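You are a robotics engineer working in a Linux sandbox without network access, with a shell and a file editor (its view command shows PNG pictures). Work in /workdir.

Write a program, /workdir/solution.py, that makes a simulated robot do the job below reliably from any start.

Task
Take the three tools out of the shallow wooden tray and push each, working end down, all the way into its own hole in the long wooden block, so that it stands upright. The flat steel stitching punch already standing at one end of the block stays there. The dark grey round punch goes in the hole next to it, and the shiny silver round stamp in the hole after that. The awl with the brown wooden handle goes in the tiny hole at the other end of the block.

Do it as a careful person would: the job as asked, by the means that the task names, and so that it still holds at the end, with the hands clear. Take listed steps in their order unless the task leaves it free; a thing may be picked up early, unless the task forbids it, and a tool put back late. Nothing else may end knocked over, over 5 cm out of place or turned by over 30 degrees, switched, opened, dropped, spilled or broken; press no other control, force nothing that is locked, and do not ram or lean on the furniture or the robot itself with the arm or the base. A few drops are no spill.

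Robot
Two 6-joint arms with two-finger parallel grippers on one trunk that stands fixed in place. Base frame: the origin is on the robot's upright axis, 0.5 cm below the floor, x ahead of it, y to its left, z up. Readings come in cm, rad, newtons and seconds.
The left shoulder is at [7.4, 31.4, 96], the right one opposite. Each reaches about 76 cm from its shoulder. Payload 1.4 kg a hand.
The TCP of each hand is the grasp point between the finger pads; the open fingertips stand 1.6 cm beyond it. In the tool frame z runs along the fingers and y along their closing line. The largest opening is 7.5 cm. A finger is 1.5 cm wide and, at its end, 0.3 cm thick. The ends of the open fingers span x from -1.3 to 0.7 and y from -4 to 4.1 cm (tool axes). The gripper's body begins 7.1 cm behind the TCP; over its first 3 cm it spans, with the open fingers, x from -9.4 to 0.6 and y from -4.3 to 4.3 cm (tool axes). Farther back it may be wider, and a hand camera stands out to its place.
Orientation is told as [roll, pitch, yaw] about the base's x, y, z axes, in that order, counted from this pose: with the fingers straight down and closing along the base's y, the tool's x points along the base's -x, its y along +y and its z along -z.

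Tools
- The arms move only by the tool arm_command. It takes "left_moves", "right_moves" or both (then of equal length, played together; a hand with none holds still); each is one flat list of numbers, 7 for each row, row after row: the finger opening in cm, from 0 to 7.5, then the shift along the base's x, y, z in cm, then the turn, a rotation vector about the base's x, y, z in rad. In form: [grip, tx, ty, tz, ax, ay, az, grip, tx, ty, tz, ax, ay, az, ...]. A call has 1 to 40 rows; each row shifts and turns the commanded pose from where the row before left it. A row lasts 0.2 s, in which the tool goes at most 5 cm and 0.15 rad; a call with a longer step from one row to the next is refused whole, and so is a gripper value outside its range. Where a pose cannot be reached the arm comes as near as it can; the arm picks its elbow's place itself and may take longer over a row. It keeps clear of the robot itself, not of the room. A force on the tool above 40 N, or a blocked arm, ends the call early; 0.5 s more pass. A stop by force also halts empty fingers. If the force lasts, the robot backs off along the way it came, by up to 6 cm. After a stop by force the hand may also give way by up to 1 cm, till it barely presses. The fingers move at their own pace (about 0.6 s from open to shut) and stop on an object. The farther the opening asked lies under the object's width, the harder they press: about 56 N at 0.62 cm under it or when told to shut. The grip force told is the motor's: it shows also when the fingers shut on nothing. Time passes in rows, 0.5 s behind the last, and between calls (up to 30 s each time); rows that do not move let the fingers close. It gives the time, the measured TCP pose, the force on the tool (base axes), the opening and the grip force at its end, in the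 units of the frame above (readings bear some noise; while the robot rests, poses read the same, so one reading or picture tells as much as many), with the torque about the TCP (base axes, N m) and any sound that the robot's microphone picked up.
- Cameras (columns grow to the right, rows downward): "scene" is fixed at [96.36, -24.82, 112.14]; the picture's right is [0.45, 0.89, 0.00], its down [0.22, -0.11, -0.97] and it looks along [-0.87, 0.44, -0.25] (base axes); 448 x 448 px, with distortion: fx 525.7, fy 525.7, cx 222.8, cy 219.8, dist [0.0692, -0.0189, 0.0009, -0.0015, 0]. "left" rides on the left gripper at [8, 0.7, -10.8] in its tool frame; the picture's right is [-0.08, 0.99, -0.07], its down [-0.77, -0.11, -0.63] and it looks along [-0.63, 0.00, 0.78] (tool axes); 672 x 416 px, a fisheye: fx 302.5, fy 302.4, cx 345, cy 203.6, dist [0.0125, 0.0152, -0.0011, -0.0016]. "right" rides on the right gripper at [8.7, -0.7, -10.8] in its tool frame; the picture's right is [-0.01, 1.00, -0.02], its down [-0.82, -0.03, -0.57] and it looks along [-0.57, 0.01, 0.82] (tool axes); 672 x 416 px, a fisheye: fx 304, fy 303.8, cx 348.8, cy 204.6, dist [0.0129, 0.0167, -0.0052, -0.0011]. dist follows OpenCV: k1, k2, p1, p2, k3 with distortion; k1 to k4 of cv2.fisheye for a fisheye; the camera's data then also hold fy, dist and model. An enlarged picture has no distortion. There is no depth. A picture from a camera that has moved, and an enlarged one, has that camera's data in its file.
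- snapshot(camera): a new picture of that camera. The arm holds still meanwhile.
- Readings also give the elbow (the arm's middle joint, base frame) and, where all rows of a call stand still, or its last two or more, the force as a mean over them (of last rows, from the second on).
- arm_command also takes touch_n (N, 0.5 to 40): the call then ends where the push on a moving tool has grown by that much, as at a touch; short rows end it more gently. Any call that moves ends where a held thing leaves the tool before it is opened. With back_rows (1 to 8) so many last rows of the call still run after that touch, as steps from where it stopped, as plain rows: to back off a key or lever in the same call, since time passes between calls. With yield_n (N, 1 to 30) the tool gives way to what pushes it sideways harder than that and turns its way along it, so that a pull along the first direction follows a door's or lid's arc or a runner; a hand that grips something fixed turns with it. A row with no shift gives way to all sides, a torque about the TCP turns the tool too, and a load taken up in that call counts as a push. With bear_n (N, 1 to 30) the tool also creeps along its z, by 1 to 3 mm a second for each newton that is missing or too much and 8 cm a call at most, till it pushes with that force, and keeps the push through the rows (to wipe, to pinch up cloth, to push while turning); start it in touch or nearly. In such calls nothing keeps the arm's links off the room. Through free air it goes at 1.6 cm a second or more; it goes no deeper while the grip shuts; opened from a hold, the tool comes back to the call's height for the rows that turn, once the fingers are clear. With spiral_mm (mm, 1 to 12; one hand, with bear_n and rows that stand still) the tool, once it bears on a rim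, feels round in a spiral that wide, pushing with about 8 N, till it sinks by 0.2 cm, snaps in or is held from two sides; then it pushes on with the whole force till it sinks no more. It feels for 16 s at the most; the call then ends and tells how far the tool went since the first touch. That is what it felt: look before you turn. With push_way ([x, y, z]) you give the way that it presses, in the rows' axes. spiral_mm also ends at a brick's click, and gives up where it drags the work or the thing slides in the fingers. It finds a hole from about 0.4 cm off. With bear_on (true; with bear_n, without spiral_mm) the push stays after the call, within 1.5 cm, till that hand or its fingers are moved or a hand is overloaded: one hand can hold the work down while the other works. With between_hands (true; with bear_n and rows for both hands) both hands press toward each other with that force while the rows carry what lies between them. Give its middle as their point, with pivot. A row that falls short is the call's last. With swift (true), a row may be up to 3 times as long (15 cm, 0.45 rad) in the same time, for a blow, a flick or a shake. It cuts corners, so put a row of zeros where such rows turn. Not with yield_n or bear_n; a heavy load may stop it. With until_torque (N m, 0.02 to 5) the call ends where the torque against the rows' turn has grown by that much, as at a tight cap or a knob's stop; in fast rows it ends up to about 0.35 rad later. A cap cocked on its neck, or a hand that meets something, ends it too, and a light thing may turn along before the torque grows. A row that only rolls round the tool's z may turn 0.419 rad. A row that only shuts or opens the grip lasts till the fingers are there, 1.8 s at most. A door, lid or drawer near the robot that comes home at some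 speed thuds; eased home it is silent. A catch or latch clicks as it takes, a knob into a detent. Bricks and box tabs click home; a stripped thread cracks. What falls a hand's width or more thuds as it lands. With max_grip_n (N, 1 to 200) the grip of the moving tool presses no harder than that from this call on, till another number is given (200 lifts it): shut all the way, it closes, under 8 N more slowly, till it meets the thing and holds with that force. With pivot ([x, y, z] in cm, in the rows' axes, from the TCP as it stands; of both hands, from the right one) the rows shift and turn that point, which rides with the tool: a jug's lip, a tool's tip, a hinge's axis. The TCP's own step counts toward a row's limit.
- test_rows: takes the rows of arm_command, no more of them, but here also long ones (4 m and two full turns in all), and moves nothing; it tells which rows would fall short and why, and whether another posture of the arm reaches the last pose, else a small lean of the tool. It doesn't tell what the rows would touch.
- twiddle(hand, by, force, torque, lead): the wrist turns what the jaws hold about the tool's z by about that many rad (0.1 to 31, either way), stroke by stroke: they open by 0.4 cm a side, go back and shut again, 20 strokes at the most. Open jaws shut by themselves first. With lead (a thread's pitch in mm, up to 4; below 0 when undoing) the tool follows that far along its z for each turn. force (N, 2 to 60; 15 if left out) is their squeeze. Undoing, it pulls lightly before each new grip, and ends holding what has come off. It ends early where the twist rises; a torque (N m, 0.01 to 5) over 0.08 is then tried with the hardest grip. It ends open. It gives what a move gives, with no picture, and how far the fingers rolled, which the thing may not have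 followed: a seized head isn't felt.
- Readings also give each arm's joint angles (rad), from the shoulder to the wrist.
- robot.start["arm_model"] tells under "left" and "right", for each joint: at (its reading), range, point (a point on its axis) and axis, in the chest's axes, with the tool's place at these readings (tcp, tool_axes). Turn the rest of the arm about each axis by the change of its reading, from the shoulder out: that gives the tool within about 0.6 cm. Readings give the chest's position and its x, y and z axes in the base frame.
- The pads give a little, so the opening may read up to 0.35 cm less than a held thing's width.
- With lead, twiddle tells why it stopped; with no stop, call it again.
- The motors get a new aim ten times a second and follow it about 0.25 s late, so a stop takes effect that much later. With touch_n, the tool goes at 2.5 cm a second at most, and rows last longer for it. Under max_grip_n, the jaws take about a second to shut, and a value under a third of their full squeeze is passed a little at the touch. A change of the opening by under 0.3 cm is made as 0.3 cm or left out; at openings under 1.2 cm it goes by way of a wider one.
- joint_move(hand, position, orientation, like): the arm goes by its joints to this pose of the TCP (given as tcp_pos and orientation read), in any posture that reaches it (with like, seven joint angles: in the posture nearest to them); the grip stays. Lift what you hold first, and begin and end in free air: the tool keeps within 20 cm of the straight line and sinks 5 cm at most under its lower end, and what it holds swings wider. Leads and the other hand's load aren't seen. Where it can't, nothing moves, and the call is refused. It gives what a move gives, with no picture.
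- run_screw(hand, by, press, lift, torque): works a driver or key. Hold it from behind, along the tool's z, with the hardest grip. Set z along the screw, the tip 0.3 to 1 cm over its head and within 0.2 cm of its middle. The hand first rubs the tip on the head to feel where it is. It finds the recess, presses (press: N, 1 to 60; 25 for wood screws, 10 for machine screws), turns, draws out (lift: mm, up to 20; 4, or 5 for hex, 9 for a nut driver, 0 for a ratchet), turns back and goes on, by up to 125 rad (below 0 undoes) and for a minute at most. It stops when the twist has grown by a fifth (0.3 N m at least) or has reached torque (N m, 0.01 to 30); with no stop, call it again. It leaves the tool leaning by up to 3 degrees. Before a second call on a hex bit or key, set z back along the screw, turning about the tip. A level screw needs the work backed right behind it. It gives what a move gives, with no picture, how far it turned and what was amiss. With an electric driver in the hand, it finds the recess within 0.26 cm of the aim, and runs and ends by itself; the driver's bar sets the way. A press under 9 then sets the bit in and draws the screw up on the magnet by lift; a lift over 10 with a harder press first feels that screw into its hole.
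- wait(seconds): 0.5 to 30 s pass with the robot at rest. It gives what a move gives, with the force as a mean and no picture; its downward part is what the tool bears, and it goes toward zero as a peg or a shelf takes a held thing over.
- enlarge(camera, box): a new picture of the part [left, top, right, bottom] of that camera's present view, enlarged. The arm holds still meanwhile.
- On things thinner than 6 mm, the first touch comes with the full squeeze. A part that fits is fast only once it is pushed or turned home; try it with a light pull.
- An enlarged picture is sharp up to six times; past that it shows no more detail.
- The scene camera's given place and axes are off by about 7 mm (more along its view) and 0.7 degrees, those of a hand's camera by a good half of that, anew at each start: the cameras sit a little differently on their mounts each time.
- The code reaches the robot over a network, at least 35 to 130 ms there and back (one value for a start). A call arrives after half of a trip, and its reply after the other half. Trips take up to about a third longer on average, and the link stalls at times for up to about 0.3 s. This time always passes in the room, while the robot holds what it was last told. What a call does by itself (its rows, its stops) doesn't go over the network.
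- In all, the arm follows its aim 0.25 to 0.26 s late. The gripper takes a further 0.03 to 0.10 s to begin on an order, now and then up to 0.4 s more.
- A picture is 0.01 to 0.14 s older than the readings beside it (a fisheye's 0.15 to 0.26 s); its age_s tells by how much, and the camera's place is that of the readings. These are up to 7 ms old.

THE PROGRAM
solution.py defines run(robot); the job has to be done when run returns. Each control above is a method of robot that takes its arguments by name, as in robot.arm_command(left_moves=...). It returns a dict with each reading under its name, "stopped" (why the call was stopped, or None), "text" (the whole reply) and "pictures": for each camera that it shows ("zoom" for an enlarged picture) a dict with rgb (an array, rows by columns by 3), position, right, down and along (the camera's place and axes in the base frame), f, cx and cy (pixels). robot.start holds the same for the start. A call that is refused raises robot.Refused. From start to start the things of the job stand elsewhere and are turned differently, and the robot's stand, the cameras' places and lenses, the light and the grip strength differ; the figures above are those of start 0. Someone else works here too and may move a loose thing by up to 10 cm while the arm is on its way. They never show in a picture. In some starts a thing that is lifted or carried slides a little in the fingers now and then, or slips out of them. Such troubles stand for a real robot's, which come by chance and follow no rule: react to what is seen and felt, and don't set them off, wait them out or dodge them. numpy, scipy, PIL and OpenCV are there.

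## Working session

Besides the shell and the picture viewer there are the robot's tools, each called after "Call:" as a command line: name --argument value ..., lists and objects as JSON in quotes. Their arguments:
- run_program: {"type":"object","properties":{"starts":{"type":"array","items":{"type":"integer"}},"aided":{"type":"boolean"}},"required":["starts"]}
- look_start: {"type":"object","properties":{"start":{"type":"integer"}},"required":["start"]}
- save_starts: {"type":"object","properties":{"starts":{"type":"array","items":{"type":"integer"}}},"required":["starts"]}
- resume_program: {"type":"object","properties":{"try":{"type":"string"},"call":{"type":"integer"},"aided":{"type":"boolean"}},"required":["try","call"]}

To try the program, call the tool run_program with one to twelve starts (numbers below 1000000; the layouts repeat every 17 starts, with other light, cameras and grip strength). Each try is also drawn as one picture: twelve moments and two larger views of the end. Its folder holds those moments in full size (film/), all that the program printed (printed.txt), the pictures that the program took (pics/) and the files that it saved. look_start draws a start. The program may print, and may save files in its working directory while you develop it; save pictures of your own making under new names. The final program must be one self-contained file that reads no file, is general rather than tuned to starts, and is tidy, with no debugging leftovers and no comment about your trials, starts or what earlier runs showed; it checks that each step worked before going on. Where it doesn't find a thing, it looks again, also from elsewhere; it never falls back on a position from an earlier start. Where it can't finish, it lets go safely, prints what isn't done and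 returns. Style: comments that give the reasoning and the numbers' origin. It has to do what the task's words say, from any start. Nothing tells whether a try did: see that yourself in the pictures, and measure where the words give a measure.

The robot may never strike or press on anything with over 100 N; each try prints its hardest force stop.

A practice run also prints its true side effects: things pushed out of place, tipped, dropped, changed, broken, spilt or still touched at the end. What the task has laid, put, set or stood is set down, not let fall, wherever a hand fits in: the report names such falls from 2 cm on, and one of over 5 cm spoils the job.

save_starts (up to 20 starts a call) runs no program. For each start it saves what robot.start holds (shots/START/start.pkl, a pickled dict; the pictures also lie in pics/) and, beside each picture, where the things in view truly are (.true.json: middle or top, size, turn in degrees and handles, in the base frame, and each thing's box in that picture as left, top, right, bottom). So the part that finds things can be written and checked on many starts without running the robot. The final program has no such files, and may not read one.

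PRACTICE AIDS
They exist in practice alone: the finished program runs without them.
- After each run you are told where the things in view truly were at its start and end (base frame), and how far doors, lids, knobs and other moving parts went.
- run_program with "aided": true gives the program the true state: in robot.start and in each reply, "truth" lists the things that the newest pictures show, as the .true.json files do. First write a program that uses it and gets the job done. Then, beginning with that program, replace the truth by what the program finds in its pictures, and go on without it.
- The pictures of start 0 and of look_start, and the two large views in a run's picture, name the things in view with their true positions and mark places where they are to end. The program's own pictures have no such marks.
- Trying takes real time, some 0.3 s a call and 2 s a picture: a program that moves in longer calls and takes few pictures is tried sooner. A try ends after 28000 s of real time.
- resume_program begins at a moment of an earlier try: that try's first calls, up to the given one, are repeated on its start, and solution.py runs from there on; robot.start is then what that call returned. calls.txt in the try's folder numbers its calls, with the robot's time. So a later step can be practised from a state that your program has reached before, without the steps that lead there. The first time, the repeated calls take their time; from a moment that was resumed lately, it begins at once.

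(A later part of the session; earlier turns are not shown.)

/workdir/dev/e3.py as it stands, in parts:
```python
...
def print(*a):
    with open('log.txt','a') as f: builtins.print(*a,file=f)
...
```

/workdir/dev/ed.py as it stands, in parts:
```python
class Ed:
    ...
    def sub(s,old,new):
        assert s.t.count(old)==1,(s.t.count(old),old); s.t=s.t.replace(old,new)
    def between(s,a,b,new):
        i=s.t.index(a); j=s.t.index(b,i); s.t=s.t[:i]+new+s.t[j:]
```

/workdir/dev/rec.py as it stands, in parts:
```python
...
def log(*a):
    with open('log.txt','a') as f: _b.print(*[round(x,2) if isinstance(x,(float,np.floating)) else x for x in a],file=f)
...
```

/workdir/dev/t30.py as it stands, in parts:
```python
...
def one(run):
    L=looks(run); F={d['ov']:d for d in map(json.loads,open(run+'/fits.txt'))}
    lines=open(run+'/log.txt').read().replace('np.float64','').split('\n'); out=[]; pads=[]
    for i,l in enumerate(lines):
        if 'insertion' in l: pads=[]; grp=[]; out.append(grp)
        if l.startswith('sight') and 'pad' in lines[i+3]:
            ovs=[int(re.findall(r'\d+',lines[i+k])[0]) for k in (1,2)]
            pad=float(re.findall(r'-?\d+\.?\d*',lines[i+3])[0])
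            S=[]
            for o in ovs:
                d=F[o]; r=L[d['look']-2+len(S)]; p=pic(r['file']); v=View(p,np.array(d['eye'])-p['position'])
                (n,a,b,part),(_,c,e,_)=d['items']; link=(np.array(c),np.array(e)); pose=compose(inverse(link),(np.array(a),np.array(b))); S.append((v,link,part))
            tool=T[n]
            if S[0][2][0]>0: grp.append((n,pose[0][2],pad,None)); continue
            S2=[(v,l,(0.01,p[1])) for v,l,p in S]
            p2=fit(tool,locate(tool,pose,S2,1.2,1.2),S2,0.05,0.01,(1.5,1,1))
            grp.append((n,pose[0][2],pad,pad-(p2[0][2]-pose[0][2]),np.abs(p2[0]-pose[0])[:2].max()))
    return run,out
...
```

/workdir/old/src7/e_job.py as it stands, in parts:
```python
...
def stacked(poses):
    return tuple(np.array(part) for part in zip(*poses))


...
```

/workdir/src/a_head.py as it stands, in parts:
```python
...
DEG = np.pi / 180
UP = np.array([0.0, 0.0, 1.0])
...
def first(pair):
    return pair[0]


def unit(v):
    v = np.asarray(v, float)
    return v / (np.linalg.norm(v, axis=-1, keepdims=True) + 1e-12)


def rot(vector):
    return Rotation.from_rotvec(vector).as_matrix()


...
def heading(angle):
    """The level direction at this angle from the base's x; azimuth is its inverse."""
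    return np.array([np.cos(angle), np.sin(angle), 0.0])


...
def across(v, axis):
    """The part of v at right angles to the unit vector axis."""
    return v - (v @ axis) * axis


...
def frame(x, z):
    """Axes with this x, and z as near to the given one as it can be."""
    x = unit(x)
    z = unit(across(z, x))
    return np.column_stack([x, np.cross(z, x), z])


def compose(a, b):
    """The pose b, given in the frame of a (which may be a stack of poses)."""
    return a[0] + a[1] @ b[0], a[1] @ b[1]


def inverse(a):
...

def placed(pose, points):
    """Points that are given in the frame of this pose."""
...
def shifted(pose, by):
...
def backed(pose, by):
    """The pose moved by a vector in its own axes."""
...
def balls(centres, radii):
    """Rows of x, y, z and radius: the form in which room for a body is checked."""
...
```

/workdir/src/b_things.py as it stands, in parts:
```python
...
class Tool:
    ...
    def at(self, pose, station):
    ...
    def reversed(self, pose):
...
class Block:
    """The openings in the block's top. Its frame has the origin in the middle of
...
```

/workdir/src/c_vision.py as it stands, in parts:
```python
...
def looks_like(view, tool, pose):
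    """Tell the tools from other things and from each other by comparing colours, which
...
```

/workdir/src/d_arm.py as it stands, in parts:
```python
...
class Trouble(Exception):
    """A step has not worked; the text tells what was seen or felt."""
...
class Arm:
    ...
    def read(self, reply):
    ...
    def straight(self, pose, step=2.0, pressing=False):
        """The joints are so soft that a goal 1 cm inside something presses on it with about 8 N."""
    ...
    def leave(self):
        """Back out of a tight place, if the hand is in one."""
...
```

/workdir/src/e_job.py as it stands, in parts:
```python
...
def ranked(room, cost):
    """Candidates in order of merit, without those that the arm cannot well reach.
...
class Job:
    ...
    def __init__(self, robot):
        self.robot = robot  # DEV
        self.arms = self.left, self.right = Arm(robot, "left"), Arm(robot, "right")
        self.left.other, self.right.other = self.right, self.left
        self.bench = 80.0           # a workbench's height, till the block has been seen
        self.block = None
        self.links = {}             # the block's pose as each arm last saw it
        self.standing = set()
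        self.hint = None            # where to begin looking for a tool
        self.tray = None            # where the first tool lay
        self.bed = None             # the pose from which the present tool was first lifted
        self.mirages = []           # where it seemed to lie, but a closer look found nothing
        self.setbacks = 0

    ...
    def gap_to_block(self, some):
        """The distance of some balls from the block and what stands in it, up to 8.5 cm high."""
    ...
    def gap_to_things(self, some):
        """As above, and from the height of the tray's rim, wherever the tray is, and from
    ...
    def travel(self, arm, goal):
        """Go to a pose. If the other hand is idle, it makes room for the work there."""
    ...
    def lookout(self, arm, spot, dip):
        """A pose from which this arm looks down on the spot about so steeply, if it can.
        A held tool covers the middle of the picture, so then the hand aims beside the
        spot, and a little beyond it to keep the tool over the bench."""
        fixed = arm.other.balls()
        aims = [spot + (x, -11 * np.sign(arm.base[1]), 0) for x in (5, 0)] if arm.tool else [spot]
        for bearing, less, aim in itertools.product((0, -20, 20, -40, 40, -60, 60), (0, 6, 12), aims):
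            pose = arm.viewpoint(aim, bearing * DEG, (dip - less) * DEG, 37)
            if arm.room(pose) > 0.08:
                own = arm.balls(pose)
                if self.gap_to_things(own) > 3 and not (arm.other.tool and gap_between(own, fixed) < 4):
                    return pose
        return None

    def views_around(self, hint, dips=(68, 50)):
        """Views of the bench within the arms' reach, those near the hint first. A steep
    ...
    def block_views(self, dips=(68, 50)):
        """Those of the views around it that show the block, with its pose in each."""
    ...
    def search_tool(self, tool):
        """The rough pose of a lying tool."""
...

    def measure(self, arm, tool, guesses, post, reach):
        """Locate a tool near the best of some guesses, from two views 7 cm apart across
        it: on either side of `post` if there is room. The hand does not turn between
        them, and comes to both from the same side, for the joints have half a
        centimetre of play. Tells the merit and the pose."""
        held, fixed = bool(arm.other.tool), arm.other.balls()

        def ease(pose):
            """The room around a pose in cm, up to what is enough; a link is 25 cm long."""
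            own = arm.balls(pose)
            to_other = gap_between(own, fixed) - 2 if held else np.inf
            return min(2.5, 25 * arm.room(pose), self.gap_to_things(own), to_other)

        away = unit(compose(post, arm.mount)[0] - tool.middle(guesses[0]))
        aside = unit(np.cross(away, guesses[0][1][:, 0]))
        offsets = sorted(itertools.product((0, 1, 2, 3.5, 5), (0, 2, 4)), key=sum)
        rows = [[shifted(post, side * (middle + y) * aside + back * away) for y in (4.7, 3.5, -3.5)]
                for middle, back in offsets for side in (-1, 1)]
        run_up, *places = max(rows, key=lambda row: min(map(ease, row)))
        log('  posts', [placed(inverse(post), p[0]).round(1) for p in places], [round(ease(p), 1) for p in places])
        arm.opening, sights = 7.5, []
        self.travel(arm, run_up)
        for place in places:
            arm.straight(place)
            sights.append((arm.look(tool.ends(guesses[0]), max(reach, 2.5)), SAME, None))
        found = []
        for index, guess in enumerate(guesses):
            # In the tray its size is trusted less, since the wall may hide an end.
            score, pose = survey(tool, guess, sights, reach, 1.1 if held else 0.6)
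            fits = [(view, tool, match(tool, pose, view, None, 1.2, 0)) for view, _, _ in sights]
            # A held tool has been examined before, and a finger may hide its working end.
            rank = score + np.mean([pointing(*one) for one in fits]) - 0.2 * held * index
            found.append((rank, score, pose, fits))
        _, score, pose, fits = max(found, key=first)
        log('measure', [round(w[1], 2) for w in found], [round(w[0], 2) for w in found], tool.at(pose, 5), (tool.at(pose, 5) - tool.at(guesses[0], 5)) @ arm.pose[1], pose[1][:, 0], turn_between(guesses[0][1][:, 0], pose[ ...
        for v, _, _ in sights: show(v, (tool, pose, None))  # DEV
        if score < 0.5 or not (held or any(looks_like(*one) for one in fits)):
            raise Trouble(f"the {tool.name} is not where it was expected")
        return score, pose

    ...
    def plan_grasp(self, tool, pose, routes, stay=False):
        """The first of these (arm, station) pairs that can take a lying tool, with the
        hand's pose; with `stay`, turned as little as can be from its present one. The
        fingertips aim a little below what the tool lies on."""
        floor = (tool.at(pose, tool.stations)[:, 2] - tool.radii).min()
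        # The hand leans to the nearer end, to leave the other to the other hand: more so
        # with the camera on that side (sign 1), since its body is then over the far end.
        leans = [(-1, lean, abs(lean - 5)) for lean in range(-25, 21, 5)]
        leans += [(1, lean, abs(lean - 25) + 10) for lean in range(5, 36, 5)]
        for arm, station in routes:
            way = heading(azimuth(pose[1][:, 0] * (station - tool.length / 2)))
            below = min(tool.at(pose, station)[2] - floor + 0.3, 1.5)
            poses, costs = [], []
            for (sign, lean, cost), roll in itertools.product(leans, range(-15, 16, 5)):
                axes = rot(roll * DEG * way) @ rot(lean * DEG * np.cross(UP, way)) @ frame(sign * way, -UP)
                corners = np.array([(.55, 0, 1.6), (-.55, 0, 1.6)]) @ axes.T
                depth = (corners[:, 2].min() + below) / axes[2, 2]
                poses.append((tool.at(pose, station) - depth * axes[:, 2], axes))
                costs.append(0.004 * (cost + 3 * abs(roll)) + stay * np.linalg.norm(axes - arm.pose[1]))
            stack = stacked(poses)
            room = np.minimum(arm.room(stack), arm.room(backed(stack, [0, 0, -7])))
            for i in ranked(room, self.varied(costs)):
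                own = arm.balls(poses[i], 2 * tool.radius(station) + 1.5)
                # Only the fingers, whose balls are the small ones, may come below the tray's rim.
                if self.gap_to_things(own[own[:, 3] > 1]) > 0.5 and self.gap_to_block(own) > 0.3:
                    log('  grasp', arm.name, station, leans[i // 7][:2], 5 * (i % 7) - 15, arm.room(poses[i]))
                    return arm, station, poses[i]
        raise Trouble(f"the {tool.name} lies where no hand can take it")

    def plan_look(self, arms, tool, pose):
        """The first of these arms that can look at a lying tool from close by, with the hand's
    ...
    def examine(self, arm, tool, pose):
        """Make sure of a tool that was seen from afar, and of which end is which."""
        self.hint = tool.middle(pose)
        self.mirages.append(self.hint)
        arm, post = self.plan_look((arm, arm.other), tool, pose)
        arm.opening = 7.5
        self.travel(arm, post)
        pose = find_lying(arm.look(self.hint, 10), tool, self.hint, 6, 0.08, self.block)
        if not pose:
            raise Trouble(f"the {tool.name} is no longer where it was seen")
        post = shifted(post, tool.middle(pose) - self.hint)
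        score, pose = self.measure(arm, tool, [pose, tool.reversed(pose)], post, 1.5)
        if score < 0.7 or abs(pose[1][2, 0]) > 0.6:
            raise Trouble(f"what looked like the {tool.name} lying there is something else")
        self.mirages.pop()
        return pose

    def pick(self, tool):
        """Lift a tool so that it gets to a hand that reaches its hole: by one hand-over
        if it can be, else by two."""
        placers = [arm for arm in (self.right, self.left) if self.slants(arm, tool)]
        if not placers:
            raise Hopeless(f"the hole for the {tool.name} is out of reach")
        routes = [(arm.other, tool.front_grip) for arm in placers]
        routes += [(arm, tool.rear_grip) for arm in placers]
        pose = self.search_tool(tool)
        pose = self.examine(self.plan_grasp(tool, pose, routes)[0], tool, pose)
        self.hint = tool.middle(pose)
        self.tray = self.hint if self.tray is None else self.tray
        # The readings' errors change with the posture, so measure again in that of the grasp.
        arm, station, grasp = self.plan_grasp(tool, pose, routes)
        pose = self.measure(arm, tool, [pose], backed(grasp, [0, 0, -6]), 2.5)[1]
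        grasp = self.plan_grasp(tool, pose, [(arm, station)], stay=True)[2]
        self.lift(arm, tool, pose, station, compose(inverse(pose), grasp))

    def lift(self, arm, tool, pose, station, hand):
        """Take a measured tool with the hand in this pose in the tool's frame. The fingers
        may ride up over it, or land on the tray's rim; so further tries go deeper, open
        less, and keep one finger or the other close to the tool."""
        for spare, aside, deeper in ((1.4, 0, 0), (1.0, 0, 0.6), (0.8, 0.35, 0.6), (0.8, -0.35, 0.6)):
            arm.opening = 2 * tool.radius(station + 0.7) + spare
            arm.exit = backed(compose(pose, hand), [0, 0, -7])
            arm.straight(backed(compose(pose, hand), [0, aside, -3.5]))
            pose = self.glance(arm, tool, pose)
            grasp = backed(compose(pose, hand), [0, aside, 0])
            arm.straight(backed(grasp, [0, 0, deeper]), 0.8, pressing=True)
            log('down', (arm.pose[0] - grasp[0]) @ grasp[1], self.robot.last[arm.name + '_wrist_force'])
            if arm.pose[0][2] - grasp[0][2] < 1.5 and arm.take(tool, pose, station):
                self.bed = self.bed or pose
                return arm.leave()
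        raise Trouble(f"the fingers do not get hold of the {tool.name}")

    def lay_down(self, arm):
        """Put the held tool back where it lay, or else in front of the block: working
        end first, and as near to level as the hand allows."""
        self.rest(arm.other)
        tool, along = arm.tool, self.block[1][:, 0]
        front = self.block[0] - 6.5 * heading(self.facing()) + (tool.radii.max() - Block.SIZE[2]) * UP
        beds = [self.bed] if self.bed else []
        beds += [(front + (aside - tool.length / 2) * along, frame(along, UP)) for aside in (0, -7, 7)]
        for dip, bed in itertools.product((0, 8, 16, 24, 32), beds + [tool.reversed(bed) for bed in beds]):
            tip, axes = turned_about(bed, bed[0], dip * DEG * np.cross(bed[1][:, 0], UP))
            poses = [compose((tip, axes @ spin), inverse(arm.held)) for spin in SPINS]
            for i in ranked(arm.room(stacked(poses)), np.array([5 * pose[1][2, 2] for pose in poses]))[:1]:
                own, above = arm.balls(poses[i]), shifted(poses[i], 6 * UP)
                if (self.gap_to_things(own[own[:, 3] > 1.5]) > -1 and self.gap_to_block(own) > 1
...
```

View /workdir/dev/m.png

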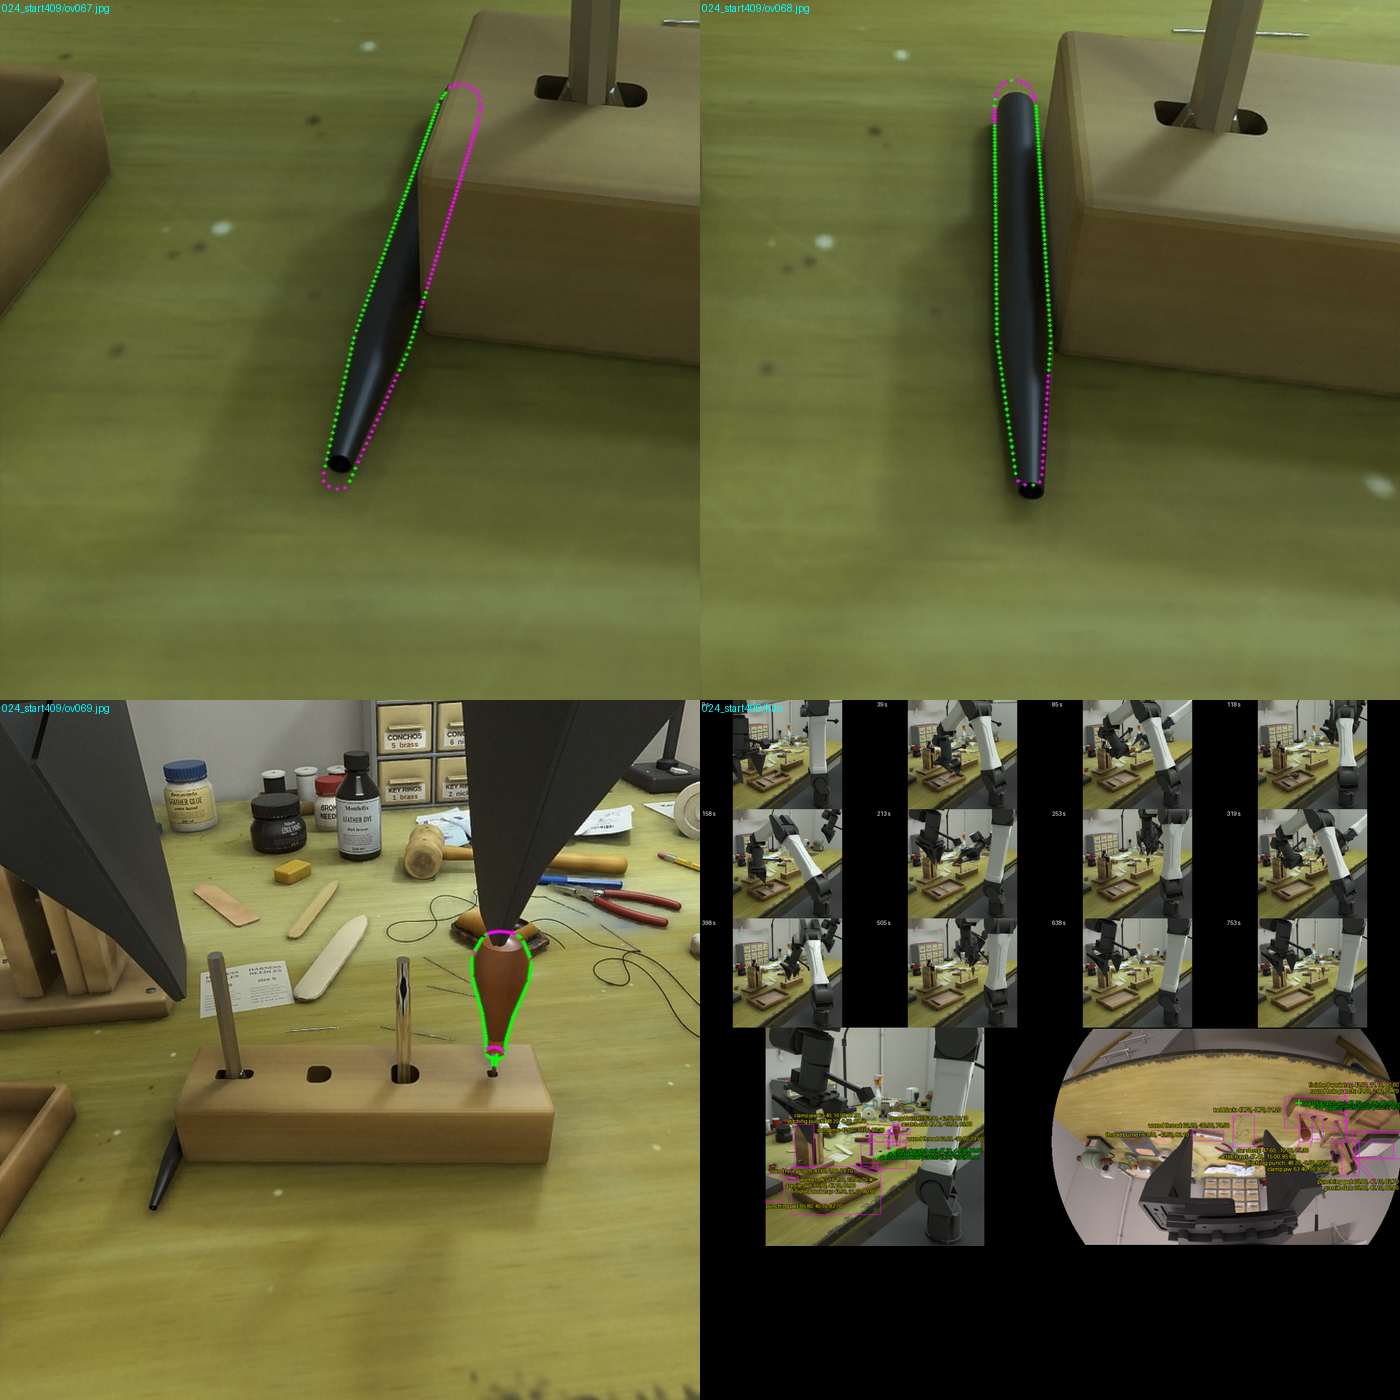

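```bash
cd /workdir && for f in $(grep -l "slipped out" runs/0{1[3-9],2[0-3]}_*/log.txt); do echo "== $f"; grep -v 'block \|posts\|\[ov' $f | grep -B3 -A2 "slipped out" | sed 's/np.float64//g' | cut -c1-130; done
```

```text
== runs/013_start108/log.txt
down [-0.11 -0.01 -0.17] [1.8, 0.1, 1.4]
  take left 0.93 [-4.4, 0.8, 1.4] [0.2, -0.8, -2.9]
   !! 127 stopped in row 8 (left hand): the held thing left the tool; the commanded pose is now the measured one ['stopped in row 
TROUBLE 127 216.7 the round punch has slipped out of the fingers
  travel left 0 0 2.54 17.68 0.59 13
    colour round punch 0.8 1.93 0.45 [51.3  25.71 81.39] [-0.99 -0.11  0.  ]
== runs/014_start101/log.txt
down [-0.19 -0.02 -0.71] [-6.7, 3.3, 1.5]
  take left 0.65 [-3.2, 3.8, 1.6] [3.8, -0.7, 2.1]
   !! 82 stopped in row 9 (left hand): the held thing left the tool; the commanded pose is now the measured one ['stopped in row 9
TROUBLE 82 156.2 the round stamp has slipped out of the fingers
  travel left 0 0 2.01 17.73 0.61 11
    lying round stamp ((1.13), array([44.7, -4.4, 81.1])) ((0.99), array([45.2, -5.2, 79.7]))
--
down [-0.04  0.15  0.07] [2.9, -2.7, 1.7]
  take left 0.65 [2.1, -1.7, 0.7] [0.1, -0.2, 0.1]
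   !! 96 stopped in row 8 (left hand): the held thing left the tool; the commanded pose is now the measured one ['stopped in row 8
TROUBLE 96 179.0 the round stamp has slipped out of the fingers
  travel left 0 0 1.88 17.73 0.63 11
    lying round stamp ((1.23), array([44. , -2.5, 80.1])) ((1.13), array([43.7, -2.6, 80.1]))
== runs/014_start103/log.txt
down [ 0.02 -0.09 -0.25] [-2.7, 1.2, 3.0]
  take left 0.91 [-0.7, 0.5, 4.3] [0.6, -0.6, -2.5]
   !! 128 stopped in row 9 (left hand): the held thing left the tool; the commanded pose is now the measured one ['stopped in row 
TROUBLE 128 222.9 the round punch has slipped out of the fingers
  travel left 0 0 2.39 18.65 0.67 11
    lying round punch ((1.03), array([44.4, 27.5, 80.5]))
== runs/014_start108/log.txt
down [ 0.07  0.09 -0.37] [-0.3, 1.3, 3.4]
  take left 0.67 [1.1, 1.1, 1.9] [-0.2, -0.2, -2.8]
   !! 133 stopped in row 8 (left hand): the held thing left the tool; the commanded pose is now the measured one ['stopped in row 
TROUBLE 133 234.0 the round stamp has slipped out of the fingers
  travel left 0 0 2.02 16.9 0.64 11
    lying round stamp
--
down [ 0.16 -0.   -0.06] [-3.4, 1.8, 2.3]
  take left 0.9 [-1.5, 0.9, 1.8] [0.0, 0.3, -2.2]
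   !! 215 stopped in row 11 (left hand): the held thing left the tool; the commanded pose is now the measured one ['heard: thud', 
TROUBLE 215 375.4 the round punch has slipped out of the fingers
  travel left 0 0 4.15 16.9 1.54 11
    lying round punch ((0.96), array([47.3, 29.5, 83.9])) ((0.89), array([47.4, 29.6, 83.8]))
== runs/015_start101/log.txt
  insertion right 0.3 0.0 9.74
  travel right 0 0 9.68 3.47 0.47 13
   !! 48 stopped in row 4 (right hand): the held thing left the tool; the commanded pose is now the measured one ['heard: thud, th
TROUBLE 48 101.3 the awl has slipped out of the fingers
  travel right 0 0 10.18 16.03 7.79 5
   !! 49 None ['heard: thud']
--
  handover [45.01  6.36 93.66] [-0.84 -0.22  0.5 ] 0.36 3.24 4 [-0.23  0.57  1.45  0.95 -0.82 -0.83] [ 0.89  0.06  2.2  -0.12  0.0
  travel left 0 0 2.04 9.29 0.32 18
   !! 325 stopped in row 10 (left hand): the held thing left the tool; the commanded pose is now the measured one ['heard: thud', 
TROUBLE 325 639.9 the round punch has slipped out of the fingers
  travel left 0 0 4.48 17.73 1.69 13
    lying round punch ((1.17), array([44.9,  1.8, 82.2])) ((0.9), array([42. ,  2.2, 84.6]))
== runs/016_start111/log.txt
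down [-0.43  0.03 -0.46] [-4.1, 5.4, 1.3]
  take left 1.0 [-0.9, 2.3, 3.7] [2.8, -0.4, 2.1]
   !! 25 stopped in row 2 (left hand): the held thing left the tool; the commanded pose is now the measured one ['stopped in row 2
TROUBLE 25 48.1 the awl has slipped out of the fingers
  travel left 0 0 -0.23 17.96 0.49 15
    lying awl ((0.89), array([43.3, -5.3, 81.7])) ((0.87), array([43.2, -5.2, 82. ]))
== runs/017_start109/log.txt
down [-0.06  0.02 -0.67] [-2.7, 1.8, 3.1]
  take left 0.91 [-0.7, 0.2, 2.2] [0.3, -0.8, -2.7]
   !! 145 stopped in row 7 (left hand): the held thing left the tool; the commanded pose is now the measured one ['stopped in row 
TROUBLE 145 356.8 the round punch has slipped out of the fingers
  travel left 0 0 2.35 19.62 0.67 11
    lying round punch ((1.31), array([42.6, 13.2, 81.6])) ((1.07), array([42.4, 13.4, 81.7]))
--
down [-0.07 -0.15 -0.46] [2.5, -0.7, 3.6]
  take left 0.89 [-0.2, 0.2, 3.0] [1.4, -0.3, -0.5]
   !! 164 stopped in row 11 (left hand): the held thing left the tool; the commanded pose is now the measured one ['stopped in row
TROUBLE 164 401.4 the round punch has slipped out of the fingers
  travel left 0 0 4.65 19.62 2.13 10
    lying round punch ((1.09), array([45.3, 11.5, 83.4])) ((0.96), array([45. , 11.5, 83.4]))
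== runs/017_start111/log.txt
  handover [48.79 -2.57 94.33] [-0.93  0.25  0.26] 0.31 2.94 6 [-0.35  0.84  1.06  0.94 -0.98 -0.53] [ 0.99  0.26  1.94  0.34 -0.5
  travel left 0 0 1.89 10.09 0.21 18
   !! 86 stopped in row 13 (left hand): the held thing left the tool; the commanded pose is now the measured one ['heard: thud', '
TROUBLE 86 194.7 the round stamp has slipped out of the fingers
  travel left 0 0 4.85 17.96 1.95 16
    lying round stamp ((0.83), array([43.5, -6.8, 79.3]))
== runs/018_start204/log.txt
down [-0.2  -0.09 -0.48] [4.1, -1.4, 6.3]
  take left 0.9 [2.7, -1.4, 5.8] [1.0, -1.0, -2.3]
   !! 141 stopped in row 8 (left hand): the held thing left the tool; the commanded pose is now the measured one ['stopped in row 
TROUBLE 141 335.0 the round punch has slipped out of the fingers
  travel left 0 0 1.84 15.38 0.65 11
    lying round punch ((1.02), array([40.8, 23.2, 82.7])) ((0.97), array([40.7, 23.5, 82.8]))
== runs/018_start207/log.txt
down [-0.2  -0.01 -0.6 ] [-0.8, -1.3, 1.5]
  take left 0.64 [-5.7, 3.6, 1.1] [3.0, -1.0, 2.5]
   !! 84 stopped in row 9 (left hand): the held thing left the tool; the commanded pose is now the measured one ['stopped in row 9
TROUBLE 84 208.1 the round stamp has slipped out of the fingers
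  travel left 0 0 2.59 18.29 0.62 11
    lying round stamp ((1.15), array([50. ,  1.4, 78.8])) ((0.99), array([49.9,  1.5, 78.6]))
== runs/018_start209/log.txt
down [-0.14  0.1  -0.37] [-1.0, 0.0, 1.5]
  take left 0.67 [1.7, -0.4, 2.5] [-0.2, 0.4, -2.7]
   !! 87 stopped in row 10 (left hand): the held thing left the tool; the commanded pose is now the measured one ['stopped in row 
TROUBLE 87 195.8 the round stamp has slipped out of the fingers
  travel left 0 0 3.54 16.29 0.96 11
    lying round stamp ((1.02), array([44.8, 14. , 78.9])) ((0.99), array([44.8, 14. , 78.8]))
== runs/019_start212/log.txt
  travel right 0 1 15.41 6.14 2.87 35
measure [(1.15), (0.88)] [(2.14), (1.18)] [53.23 -0.02 96.91] [-1.44 -0.4   0.18] [-0.84 -0.12  0.53] [-3.76 -3.89  2.6 ] []
   !! 182 stopped in row 1 (left hand): the held thing left the tool; the commanded pose is now the measured one ['stopped in row 
TROUBLE 182 498.2 the round punch has slipped out of the fingers
  travel right 0 0 5.79 8.61 1.2 26
    lying round punch ((1.08), array([51.9, -7.9, 80.4])) ((0.91), array([52.1, -7.6, 80.5]))
== runs/019_start213/log.txt
  handover [48.96 -2.41 94.15] [-0.93  0.25  0.26] 0.31 2.81 6 [-0.34  0.85  1.06  0.91 -0.98 -0.55] [ 0.99  0.27  1.93  0.33 -0.5
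  travel left 0 0 2.17 10.09 0.2 18
   !! 104 stopped in row 17 (left hand): the held thing left the tool; the commanded pose is now the measured one ['heard: thud, t
TROUBLE 104 257.5 the round stamp has slipped out of the fingers
  travel left 0 0 7.81 16.73 4.83 20
    lying round stamp ((1.05), array([49.3, -1.6, 80.5])) ((0.93), array([49.2, -1.7, 80.6]))
== runs/019_start215/log.txt
down [-0.18 -0.01 -0.38] [-5.8, 2.7, 0.0]
  take left 0.9 [-0.7, 0.5, 0.7] [-0.2, 0.2, -2.4]
   !! 134 stopped in row 7 (left hand): the held thing left the tool; the commanded pose is now the measured one ['stopped in row 
TROUBLE 134 339.4 the round punch has slipped out of the fingers
  travel left 0 0 0.81 16.22 0.6 12
    lying round punch ((1.21), array([44.8,  7.7, 78.9])) ((1.02), array([44.3,  7.6, 79. ]))
--
down [-0.11 -0.04 -0.47] [0.4, 0.4, 4.3]
  take left 0.9 [-2.2, 0.6, 1.4] [-0.3, 0.2, -0.5]
   !! 153 stopped in row 10 (left hand): the held thing left the tool; the commanded pose is now the measured one ['heard: thud', 
TROUBLE 153 388.6 the round punch has slipped out of the fingers
  travel left 0 0 3.29 15.73 0.68 11
    lying round punch ((1.12), array([43.8,  8.4, 82.7])) ((1.07), array([43.5,  8.4, 82.7]))
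== runs/021_start212/log.txt
  handover [57.62  0.51 93.19] [-0.87 -0.    0.5 ] 0.51 1.14 0 [-0.27  0.94  0.91  0.77 -0.79 -1.02] [ 0.72  0.37  2.16 -0.79 -0.1
  travel left 0 0 2.37 9.29 0.15 18
   !! 164 stopped in row 11 (left hand): the held thing left the tool; the commanded pose is now the measured one ['heard: thud', 
TROUBLE 164 417.1 the round punch has slipped out of the fingers
  travel left 0 0 6.2 16.31 3.3 23
  travel right 0 0 15.43 10.92 7.81 14
== runs/022_start314/log.txt
down [-0.04  0.1  -0.52] [-6.1, 4.1, 0.3]
  take left 0.91 [-4.1, 2.2, 1.2] [2.6, 0.1, 2.0]
   !! 154 stopped in row 8 (left hand): the held thing left the tool; the commanded pose is now the measured one ['stopped in row 
TROUBLE 154 421.8 the round punch has slipped out of the fingers
  travel left 0 0 1.72 17.17 0.55 12
    lying round punch ((1.17), array([51.2,  1.7, 79. ])) ((1.05), array([51. ,  1.7, 79.1]))
== runs/022_start318/log.txt
  handover [56.56 13.25 94.05] [-0.93 -0.25  0.26] 0.35 2.77 3 [-0.02  0.77  1.23  0.76 -1.   -0.69] [ 0.78  0.51  1.89 -0.46  0.2
  travel left 0 1 1.97 10.14 0.33 24
   !! 152 stopped in row 8 (left hand): the held thing left the tool; the commanded pose is now the measured one ['stopped in row 
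TROUBLE 152 374.2 the round punch has slipped out of the fingers
  travel left 0 0 4.94 17.57 2.23 11
    lying round punch ((1.14), array([51.7, 17.2, 80.1])) ((0.99), array([51.6, 17.1, 80.1]))
== runs/022_start322/log.txt
down [-0.03 -0.08 -0.48] [-2.8, 2.2, 1.3]
  take left 0.91 [-0.7, 0.4, 1.4] [3.3, 0.6, 2.6]
   !! 181 stopped in row 7 (left hand): the held thing left the tool; the commanded pose is now the measured one ['stopped in row 
TROUBLE 181 492.1 the round punch has slipped out of the fingers
  travel left 0 0 -0.16 17.06 0.61 12
    lying round punch ((1.17), array([44.8,  1.2, 83.2])) ((1.11), array([45.5,  0.9, 82.1]))
```

```bash
cd /workdir && tail -45 solution.py | head -60 | cut -c1-200 | tail -22; ls dev | tr '\n' ' '; sed -n 228,240p runs/024_start409/calls.txt | cut -c1-160; python - <<'E'
import json
for l in open('/workdir/runs/024_start414/rec.txt'):
    d=json.loads(l)
    if 376<=d['n']<=386:
        print(d['n'],d['call'],d['kw'].get('camera') or list(d['kw']),d['left_tcp_pos'],d['left_orientation'],d['right_tcp_pos'],d['right_orientation'],d['left_wrist_force'],d['right_wrist_force'])
        for t in d.get('truth') or []:
            if t['name'] in('tool block','stitching punch','star stamp','scratch awl'): print('     ',{k:v for k,v in t.items() if k in('name','centre','size','turn','tilt')})
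E
```

```text
    t,h=robot.truth.get(_TN[tool.name]),robot.truth.get(_HN[tool.name])
    if not t or not h: return ''
    return f"TRUE c-h {np.array(t['centre'])-h['top']-[0,0,3.2+tool.length/2]} tilt {t['tilt']}"
_shown=[0]
def show(view,*items):
    im=np.ascontiguousarray(view.rgb.astype(np.uint8))
    for sh,pose,part in items:
        px,n=view.drawn(pose,*view.outline(sh,pose,0.12,part)); b=view.pull(px,n,1.2,sh.signed)[1]
        for p,bb in zip(px,b): cv2.circle(im,tuple(np.clip(p*8,-1e5,1e5).round().astype(int).tolist()),9,(0,255,0) if bb>0.4 else (255,0,255),-1,cv2.LINE_AA,3)
    _shown[0]+=1; cv2.imwrite(f'ov{_shown[0]:03d}.jpg',im[::-1,::-1,::-1])
    with open('fits.txt','a') as f: f.write(_json.dumps(dict(ov=_shown[0],look=_looks[0],eye=view.eye.tolist(),items=[(getattr(sh,'name','block'),pose[0].tolist(),pose[1].tolist(),part and [float(x) f
    log(f'      [ov{_shown[0]:03d}]')
_looks=[0]

# experiment only: the placing hand loses each tool once, to exercise the recovery
_lost=set(); _follow=Arm.follow
def _f(self,path,pressing=False):
    if self.name=='right' and self.tool and self.tool not in _lost and len(path)>8:
        _lost.add(self.tool); k={0:len(path)//4,1:len(path)//2,2:len(path)//3}[self.tool.hole]
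        _follow(self,path[:k]); log('DROP',self.pose[0]); self.grip(4.5); self.grip(0); path=path[k:]
    _follow(self,path,pressing)
Arm.follow=_f
a.out b.out base0.py build.sh c1.pkl c2.pkl cands.pkl cands_a.pkl cands_b.pkl cands_c.pkl cands_d.pkl dir_a.pkl dir_b.pkl e1.py e2.py e3.py e4.py e5.py e6.py ed.py feas.py final.py fing0.py fing1.py holes0.py j1.py kin0.py lg.py lib.py m.png m_left.png m_right.png m_scene.png mont.py o0.txt o1.txt ov.py prof0.py rec.py st.py summ.py t1.py t10.py t11.py t12.py t13.py t14.py t15.py t16.py t17.py t18.py t19.py t2.py t20.py t21.py t22.py t23.py t24.py t25.py t3.py t30.py t31.py t32.py t33.py t4.py t5.out t5.py t6.py t7.py t8.py t9.py t9b.py 228 604.7 s arm_command
229 608.9 s arm_command
230 613.6 s arm_command
231 618.9 s arm_command
232 619.0 s enlarge
233 621.3 s arm_command
234 621.4 s enlarge
235 623.7 s arm_command
236 623.8 s enlarge
237 626.1 s arm_command
238 626.2 s enlarge
239 628.6 s arm_command
240 628.7 s enlarge
376 arm_command ['left_moves'] [52.36, 16.68, 92.05] [0.024, -0.527, -1.267] [32.04, -36.31, 104.66] [-0.065, -0.314, -0.045] [-6.1, 1.8, -1.3] [2.4, 0.9, 1.8]
377 enlarge left [52.36, 16.68, 92.05] [0.024, -0.527, -1.267] [32.04, -36.31, 104.66] [-0.065, -0.314, -0.045] [-6.1, 1.8, -1.3] [2.4, 0.9, 1.8]
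      {'name': 'star stamp', 'centre': [51.5, -5.8, 86.6], 'size': [1.2, 1.2, 10.5], 'tilt': 0}
      {'name': 'scratch awl', 'centre': [53.3, -10.2, 87.1], 'size': [2.9, 2.9, 11.5], 'tilt': 2}
      {'name': 'stitching punch', 'centre': [47.9, 3.2, 86.9], 'size': [1.6, 0.9, 11.0], 'tilt': 0}
      {'name': 'tool block', 'centre': [50.4, -3.5, 82.6], 'size': [20.0, 5.5, 4.0], 'tilt': 0}
378 arm_command ['left_moves'] [53.78, 11.91, 97.15] [0.021, -0.534, -1.261] [32.03, -36.31, 104.66] [-0.065, -0.314, -0.045] [-9.6, 3.5, -4.4] [2.4, -0.1, 1.4]
379 enlarge left [53.78, 11.91, 97.15] [0.021, -0.534, -1.261] [32.03, -36.31, 104.66] [-0.065, -0.314, -0.045] [-9.6, 3.5, -4.4] [2.4, -0.1, 1.4]
      {'name': 'star stamp', 'centre': [51.5, -5.8, 86.6], 'size': [1.2, 1.2, 10.5], 'tilt': 0}
      {'name': 'scratch awl', 'centre': [53.3, -10.2, 87.1], 'size': [2.9, 2.9, 11.5], 'tilt': 2}
      {'name': 'stitching punch', 'centre': [47.9, 3.2, 86.9], 'size': [1.6, 0.9, 11.0], 'tilt': 0}
      {'name': 'tool block', 'centre': [50.4, -3.5, 82.6], 'size': [20.0, 5.5, 4.0], 'tilt': 0}
380 arm_command ['left_moves'] [45.11, 11.65, 89.41] [-0.005, -0.426, 0.387] [32.04, -36.31, 104.66] [-0.065, -0.314, -0.045] [0.7, 0.6, 0.7] [2.7, 0.6, 2.3]
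381 arm_command ['left_moves'] [45.35, 10.63, 89.29] [0.002, -0.433, 0.384] [32.03, -36.31, 104.66] [-0.065, -0.314, -0.045] [-3.9, 3.3, -0.2] [2.9, 0.5, 2.2]
382 enlarge left [45.35, 10.63, 89.29] [0.002, -0.433, 0.384] [32.03, -36.31, 104.66] [-0.065, -0.314, -0.045] [-3.9, 3.3, -0.2] [2.9, 0.5, 2.2]
      {'name': 'star stamp', 'centre': [51.5, -5.8, 86.6], 'size': [1.2, 1.2, 10.5], 'tilt': 0}
      {'name': 'scratch awl', 'centre': [53.3, -10.2, 87.1], 'size': [2.9, 2.9, 11.5], 'tilt': 2}
      {'name': 'stitching punch', 'centre': [47.9, 3.2, 86.9], 'size': [1.6, 0.9, 11.0], 'tilt': 0}
      {'name': 'tool block', 'centre': [50.4, -3.5, 82.6], 'size': [20.0, 5.5, 4.0], 'tilt': 0}
383 arm_command ['left_moves'] [47.88, 4.94, 90.05] [0.029, -0.43, 0.375] [32.03, -36.31, 104.66] [-0.065, -0.314, -0.045] [-5.9, 6.6, -1.4] [2.9, 0.3, 0.5]
384 enlarge left [47.88, 4.94, 90.05] [0.029, -0.43, 0.375] [32.03, -36.31, 104.66] [-0.065, -0.314, -0.045] [-5.9, 6.6, -1.4] [2.9, 0.3, 0.5]
      {'name': 'star stamp', 'centre': [52.4, -7.9, 86.6], 'size': [1.2, 1.2, 10.5], 'tilt': 0}
      {'name': 'scratch awl', 'centre': [54.0, -11.9, 87.1], 'size': [2.9, 2.9, 11.5], 'tilt': 7}
      {'name': 'stitching punch', 'centre': [49.1, 0.6, 87.0], 'size': [1.6, 0.9, 11.0], 'tilt': 9}
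      {'name': 'tool block', 'centre': [51.3, -5.6, 82.6], 'size': [20.0, 5.5, 4.0], 'tilt': 0}
385 arm_command ['left_moves'] [51.31, 7.05, 85.71] [-0.028, -0.45, 0.389] [32.04, -36.31, 104.66] [-0.065, -0.314, -0.045] [0.3, 0.2, 1.3] [1.6, 0.7, 2.3]
386 enlarge left [51.31, 7.05, 85.71] [-0.028, -0.45, 0.389] [32.04, -36.31, 104.66] [-0.065, -0.314, -0.045] [0.3, 0.2, 1.3] [1.6, 0.7, 2.3]
      {'name': 'star stamp', 'centre': [52.4, -7.9, 86.6], 'size': [1.2, 1.2, 10.5], 'tilt': 0}
      {'name': 'scratch awl', 'centre': [54.0, -11.9, 87.1], 'size': [2.9, 2.9, 11.5], 'tilt': 7}
      {'name': 'stitching punch', 'centre': [49.1, 0.6, 87.0], 'size': [1.6, 0.9, 11.0], 'tilt': 8}
      {'name': 'tool block', 'centre': [51.3, -5.6, 82.6], 'size': [20.0, 5.5, 4.0], 'tilt': 0}
```

```bash
cd /workdir && cp -r src old/src8 && cat dev/ed.py && python - <<'E'
exec(open('dev/ed.py').read())
with Ed('e_job') as e:
    e.sub('''        rows = [[shifted(post, side * (middle + y) * aside + back * away) for y in (4.7, 3.5, -3.5)]
                for middle, back in offsets for side in (-1, 1)]
        run_up, *places = max(rows, key=lambda row: min(map(ease, row)))
''','''        # The whole way is checked, or an open finger could sweep through a standing tool.
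        rows = [[shifted(post, side * (middle + y) * aside + back * away) for y in np.linspace(4.7, -3.5, 8)]
                for middle, back in offsets for side in (-1, 1)]
        run_up, *way = max(rows, key=lambda row: min(map(ease, row)))
        places = way[0], way[-1]  # DEV
''')
    e.sub('''        for place in places:
            arm.straight(place)''','''        for place in (way[0], way[-1]):
            arm.straight(place)''')
    e.sub('''    def measure(self, arm, tool, guesses, post, reach):''','''    def measure(self, arm, tool, guesses, post, reach, known=True):''')
    e.sub('''        centimetre of play. Tells the merit and the pose."""''','''        centimetre of play. Tells the merit and the pose. Unless the tool is `known`
        to be there, its colours have to be right too."""''')
    e.sub('''not (held or any(looks_like(*one) for one in fits))''','''not (known or any(looks_like(*one) for one in fits))''')
    e.sub('''[pose, tool.reversed(pose)], post, 1.5)''','''[pose, tool.reversed(pose)], post, 1.5, known=False)''')
    e.sub('''        raise Trouble(f"the {tool.name} lies where no hand can take it")

    def plan_look''','''        return None

    def plan_look''')
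    e.sub('''        """The first of these (arm, station) pairs that can take a lying tool, with the
        hand's pose; with `stay`, turned as little as can be from its present one. The
        fingertips aim a little below what the tool lies on."""''','''        """The first of these (arm, station) pairs that can take a lying tool, if any, with
        the hand's pose; with `stay`, turned as little as can be from its present one. The
        fingertips aim a little below what the tool lies on."""''')
    e.between('''        pose = self.search_tool(tool)
''','''    def lift(self''','''        pose = self.search_tool(tool)
        # Best examined by the hand that will take it, as far as a rough pose tells which that is.
        arm, *_ = self.plan_grasp(tool, pose, routes) or routes[0]
        pose = self.examine(arm, tool, pose)
        self.hint = tool.middle(pose)
        self.tray = self.hint if self.tray is None else self.tray
        plan = self.plan_grasp(tool, pose, routes)
        if plan:
            # The readings' errors change with the posture, so measure again in that of the grasp.
            # From there a glint may spoil the colours each time, so they count only at first.
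            arm, station, grasp = plan
            pose = self.measure(arm, tool, [pose], backed(grasp, [0, 0, -6]), 2.5, self.setbacks > 2)[1]
            plan = self.plan_grasp(tool, pose, [(arm, station)], stay=True)
        if plan:
            return self.lift(arm, tool, pose, station, compose(inverse(pose), plan[2]))
        if self.gap_to_block(tool.balls(pose)) < 2 and not self.nudged:
            self.make_room(tool, pose)
        raise Trouble(f"the {tool.name} lay where no hand could take it")

    def make_room(self, tool, pose):
        """Push the block off a fallen tool that has rolled against it. That is done once
        only, and by 2.5 cm: half of what a thing may end out of place. The shut fingers
        pass 2 cm over the tool's axis, leaning away from what stands in the block."""
        out = unit(across(across(tool.middle(pose) - self.block[0], pose[1][:, 0]), UP))
        tip = tool.at(pose, 4) + 2 * UP + 0.5 * out
        way = 2.5 + self.gap_to_block(balls([tip], 0.3))
        for lean, arm in itertools.product((30, 45), self.arms):
            slope = rot(lean * DEG * np.cross(UP, out))
            poses = [backed((tip, slope @ frame(heading(turn * DEG), -UP)), [0, 0, -1.6])
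                     for turn in range(0, 360, 15)]
            stack = stacked(poses)
            room = np.minimum(arm.room(shifted(stack, 5 * UP)), arm.room(shifted(stack, -way * out)))
            for i in ranked(room, 0):
                own = arm.balls(shifted(poses[i], (2.5 - way) * out), 0.1)
                if self.gap_to_things(own[own[:, 2] > self.bench + 4.5]) > 1:
                    log('  make room', arm.name, lean, i, out, way)
                    arm.opening = 0.0
                    self.travel(arm, shifted(poses[i], 5 * UP))
                    arm.exit, self.nudged = arm.pose, True
                    arm.straight(poses[i], 0.8)
                    arm.straight(shifted(poses[i], -way * out), 0.4, pressing=True)
                    arm.leave()
                    return next(self.block_views())

''')
    e.sub('''        self.links = {}             # the block's pose as each arm last saw it
''','''        self.links = {}             # the block's pose as each arm last saw it
        self.nudged = False         # whether it has been pushed aside
''')
E
grep -n "def lift" -B4 -A2 src/e_job.py; grep -n plan_grasp dev/t3[23].py
```

```text
class Ed:
    def __init__(s,name): s.p=f'/workdir/src/{name}.py'; s.t=open(s.p).read()
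    def __enter__(s): return s
    def __exit__(s,k,*a):
        if not k: open(s.p,'w').write(s.t)
    def sub(s,old,new):
        assert s.t.count(old)==1,(s.t.count(old),old); s.t=s.t.replace(old,new)
    def between(s,a,b,new):
        i=s.t.index(a); j=s.t.index(b,i); s.t=s.t[:i]+new+s.t[j:]
345-                    arm.straight(shifted(poses[i], -way * out), 0.4, pressing=True)
346-                    arm.leave()
347-                    return next(self.block_views())
348-
349:    def lift(self, arm, tool, pose, station, hand):
350-        """Take a measured tool with the hand in this pose in the tool's frame. The fingers
351-        may ride up over it, or land on the tray's rim; so further tries go deeper, open
dev/t32.py:26:            st='grasp'; arm,station,grasp=job.plan_grasp(tool,pose,routes)
dev/t33.py:32:            st='grasp'; arm,station,grasp=job.plan_grasp(tool,pose,routes)
```

```bash
cd /workdir && python - <<'E'
exec(open('dev/ed.py').read())
with Ed('e_job') as e:
    e.sub("# From there a glint may spoil the colours each time, so they count only at first.","# Its colours may never show well from there, so they count only in the first tries.")
    e.between('''    def make_room(self''','''    def lift(self''','''    def make_room(self, tool, pose):
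        """Push the block off a fallen tool that has rolled against it: once only, and by
        3 cm, as a thing may end 5 cm out of place. The shut fingers reach over the tool
        to the face above it, leaning away from what stands in the block."""
        local, inner = placed(inverse(self.block), tool.middle(pose)), Block.SIZE / 2 - 1.6
        out = np.sign(local) * np.eye(3)[np.abs(pose[1][:, 0] @ self.block[1][:, :2]).argmin()]
        tip = placed(self.block, across(np.clip(local, -inner, inner), UP) + 1.6 * (out - UP))
        out = self.block[1] @ out
        for lean, arm in itertools.product((30, 45), self.arms):
            slope = rot(lean * DEG * np.cross(UP, out))
            poses = [backed((tip, slope @ frame(heading(turn * DEG), -UP)), [0, 0, -1.6])
                     for turn in range(0, 360, 15)]
            above, before, beyond = 2 * out + 5 * UP, 2 * out, -3 * out
            room = np.min([arm.room(shifted(stacked(poses), by)) for by in (above, before, beyond)], axis=0)
            for i in ranked(room, 0):
                own = arm.balls(poses[i], 0.1)
                if self.gap_to_things(own[np.linalg.norm(own[:, :3] - tip, axis=1) > 4.5]) > 1:
                    log('  make room', arm.name, lean, i, out, tip)
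                    arm.opening = 0.0
                    self.travel(arm, shifted(poses[i], above))
                    arm.exit, self.nudged = arm.pose, True
                    for by in (before, beyond):
                        arm.straight(shifted(poses[i], by), 0.5, pressing=True)
                    arm.leave()
                    return next(self.block_views())

''')
E
cat > dev/t34.py <<'E'
# dry run: a tool against each face of the block; can the block be pushed, and can the tool be taken afterwards?
import sys
src=open('/workdir/dev/t32.py').read()
print(src)
E
python dev/t34.py
```

```text
# kinematic dry run of the whole plan on random layouts, wider than those seen
exec(open('/workdir/dev/lib.py').read())
from multiprocessing import Pool
class R: pass
start=pickle.load(open('/workdir/shots/0/start.pkl','rb'))
def one(seed):
    rng=np.random.default_rng(seed); r=R(); r.start=start
    tray=np.array([rng.uniform(38,56),rng.uniform(-8,37),rng.uniform(79,81.5)]); ty=rng.uniform(-115,-65)*DEG
    blk=tray+[rng.uniform(-2,8),rng.uniform(-30,-23),4]; by=rng.uniform(65,118)*DEG
    job=Job(r); job.block=(blk,frame(heading(by),UP)); job.bench=tray[2]
    def follow(self,path,pressing=False):
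        for q in path:
            if min((q-self.LOW).min(),(self.HIGH-q).min())<-0.01: raise Trouble('limit')
        self.pose=self.pose_at(path[-1])
    Arm.follow=follow
    out=[]
    for tool,off in zip(TOOLS,(4,0,-5.5)):
        for a in job.arms: a.tool=None; a.opening=7.5; a.pose=a.viewpoint(np.array([45,1.2*a.base[1],job.bench]),0,52*DEG,39)
        ang=ty+np.pi/2+np.pi*rng.integers(2)+rng.uniform(-.1,.1) if tool is not AWL else rng.uniform(0,2*np.pi)
        mid=tray+off*heading(ty)+(0.6+tool.radii.max()*.8)*UP; ax=heading(ang)+(0.1*(tool is AWL))*UP
        pose=mid-tool.length/2*unit(ax),frame(ax,UP); job.tray=tray; st='placers'
        try:
            placers=[arm for arm in (job.right,job.left) if job.slants(arm,tool)]
            if not placers: raise Trouble('')
            routes=[(arm.other,tool.front_grip) for arm in placers]+[(arm,tool.rear_grip) for arm in placers]
            st='grasp'; arm,station,grasp=job.plan_grasp(tool,pose,routes)
            st='look'; a2,post=job.plan_look((arm,arm.other),tool,pose); job.travel(a2,post)
            job.travel(arm,backed(grasp,[0,0,-7])); arm.tool,arm.held=tool,centred(compose(inverse(grasp),pose)); arm.opening=0; arm.gap=2*tool.radius(station)
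            way=arm.name[0]
            for k in range(4):
                if arm.station()>tool.rear_grip-2 and job.plan_insertion(arm,tool,arm.held): break
                st='handover'+way; taker=arm.other
                station,slants=tool.front_grip,np.array([220,200,240,330,310])*DEG
                if arm.station()<(tool.front_grip+tool.rear_grip)/2: station,slants=tool.rear_grip,job.slants(taker,tool)
                op=2*tool.radius(station)+2.6
                slant,plan=next((p for p in ((s,job.plan_handover(arm,in_hand(station,s),op)) for s in slants) if p[1]),(None,None))
                if not plan: raise Trouble('')
                job.travel(arm,plan[0]); taker.opening=7.5; job.travel(taker,backed(plan[1],1.2*STAND_OFF))
                taker.pose=plan[1]; taker.tool,taker.held,taker.opening,taker.gap=tool,in_hand(station,slant),0,2*tool.radius(station)
                arm.tool=None; arm.opening=3; arm.pose=backed(arm.pose,[0,0,-5]); arm=taker; way+=arm.name[0]
            st='insert'+way; job.rest(arm.other)
            p=job.lookout(arm,blk-4*UP,68)
            if p: job.travel(arm,p)
            plan=job.plan_insertion(arm,tool,arm.held)
            job.travel(arm,compose(job.upright(tool,3.5,plan[1]),inverse(centred(arm.held))))
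            st='observer'+way; job.post_observer(arm.other,job.upright(tool,3,0)[0],plan[1])
            job.standing.add(tool); out.append(way)
        except Trouble as e: out.append(f'FAIL {st} {e} ang{np.degrees(ang)%360:.0f}')
    return tray.round(0)[:2],blk.round(0)[:2],round(by/DEG),out
if __name__=='__main__':
    n=0
    with Pool(2) as P:
        for t,b,y,o in P.imap(one,range(int(sys.argv[1]))):
            if o!=['lr']*3: print(t,b,y,o); n+=1
    print(n)
```

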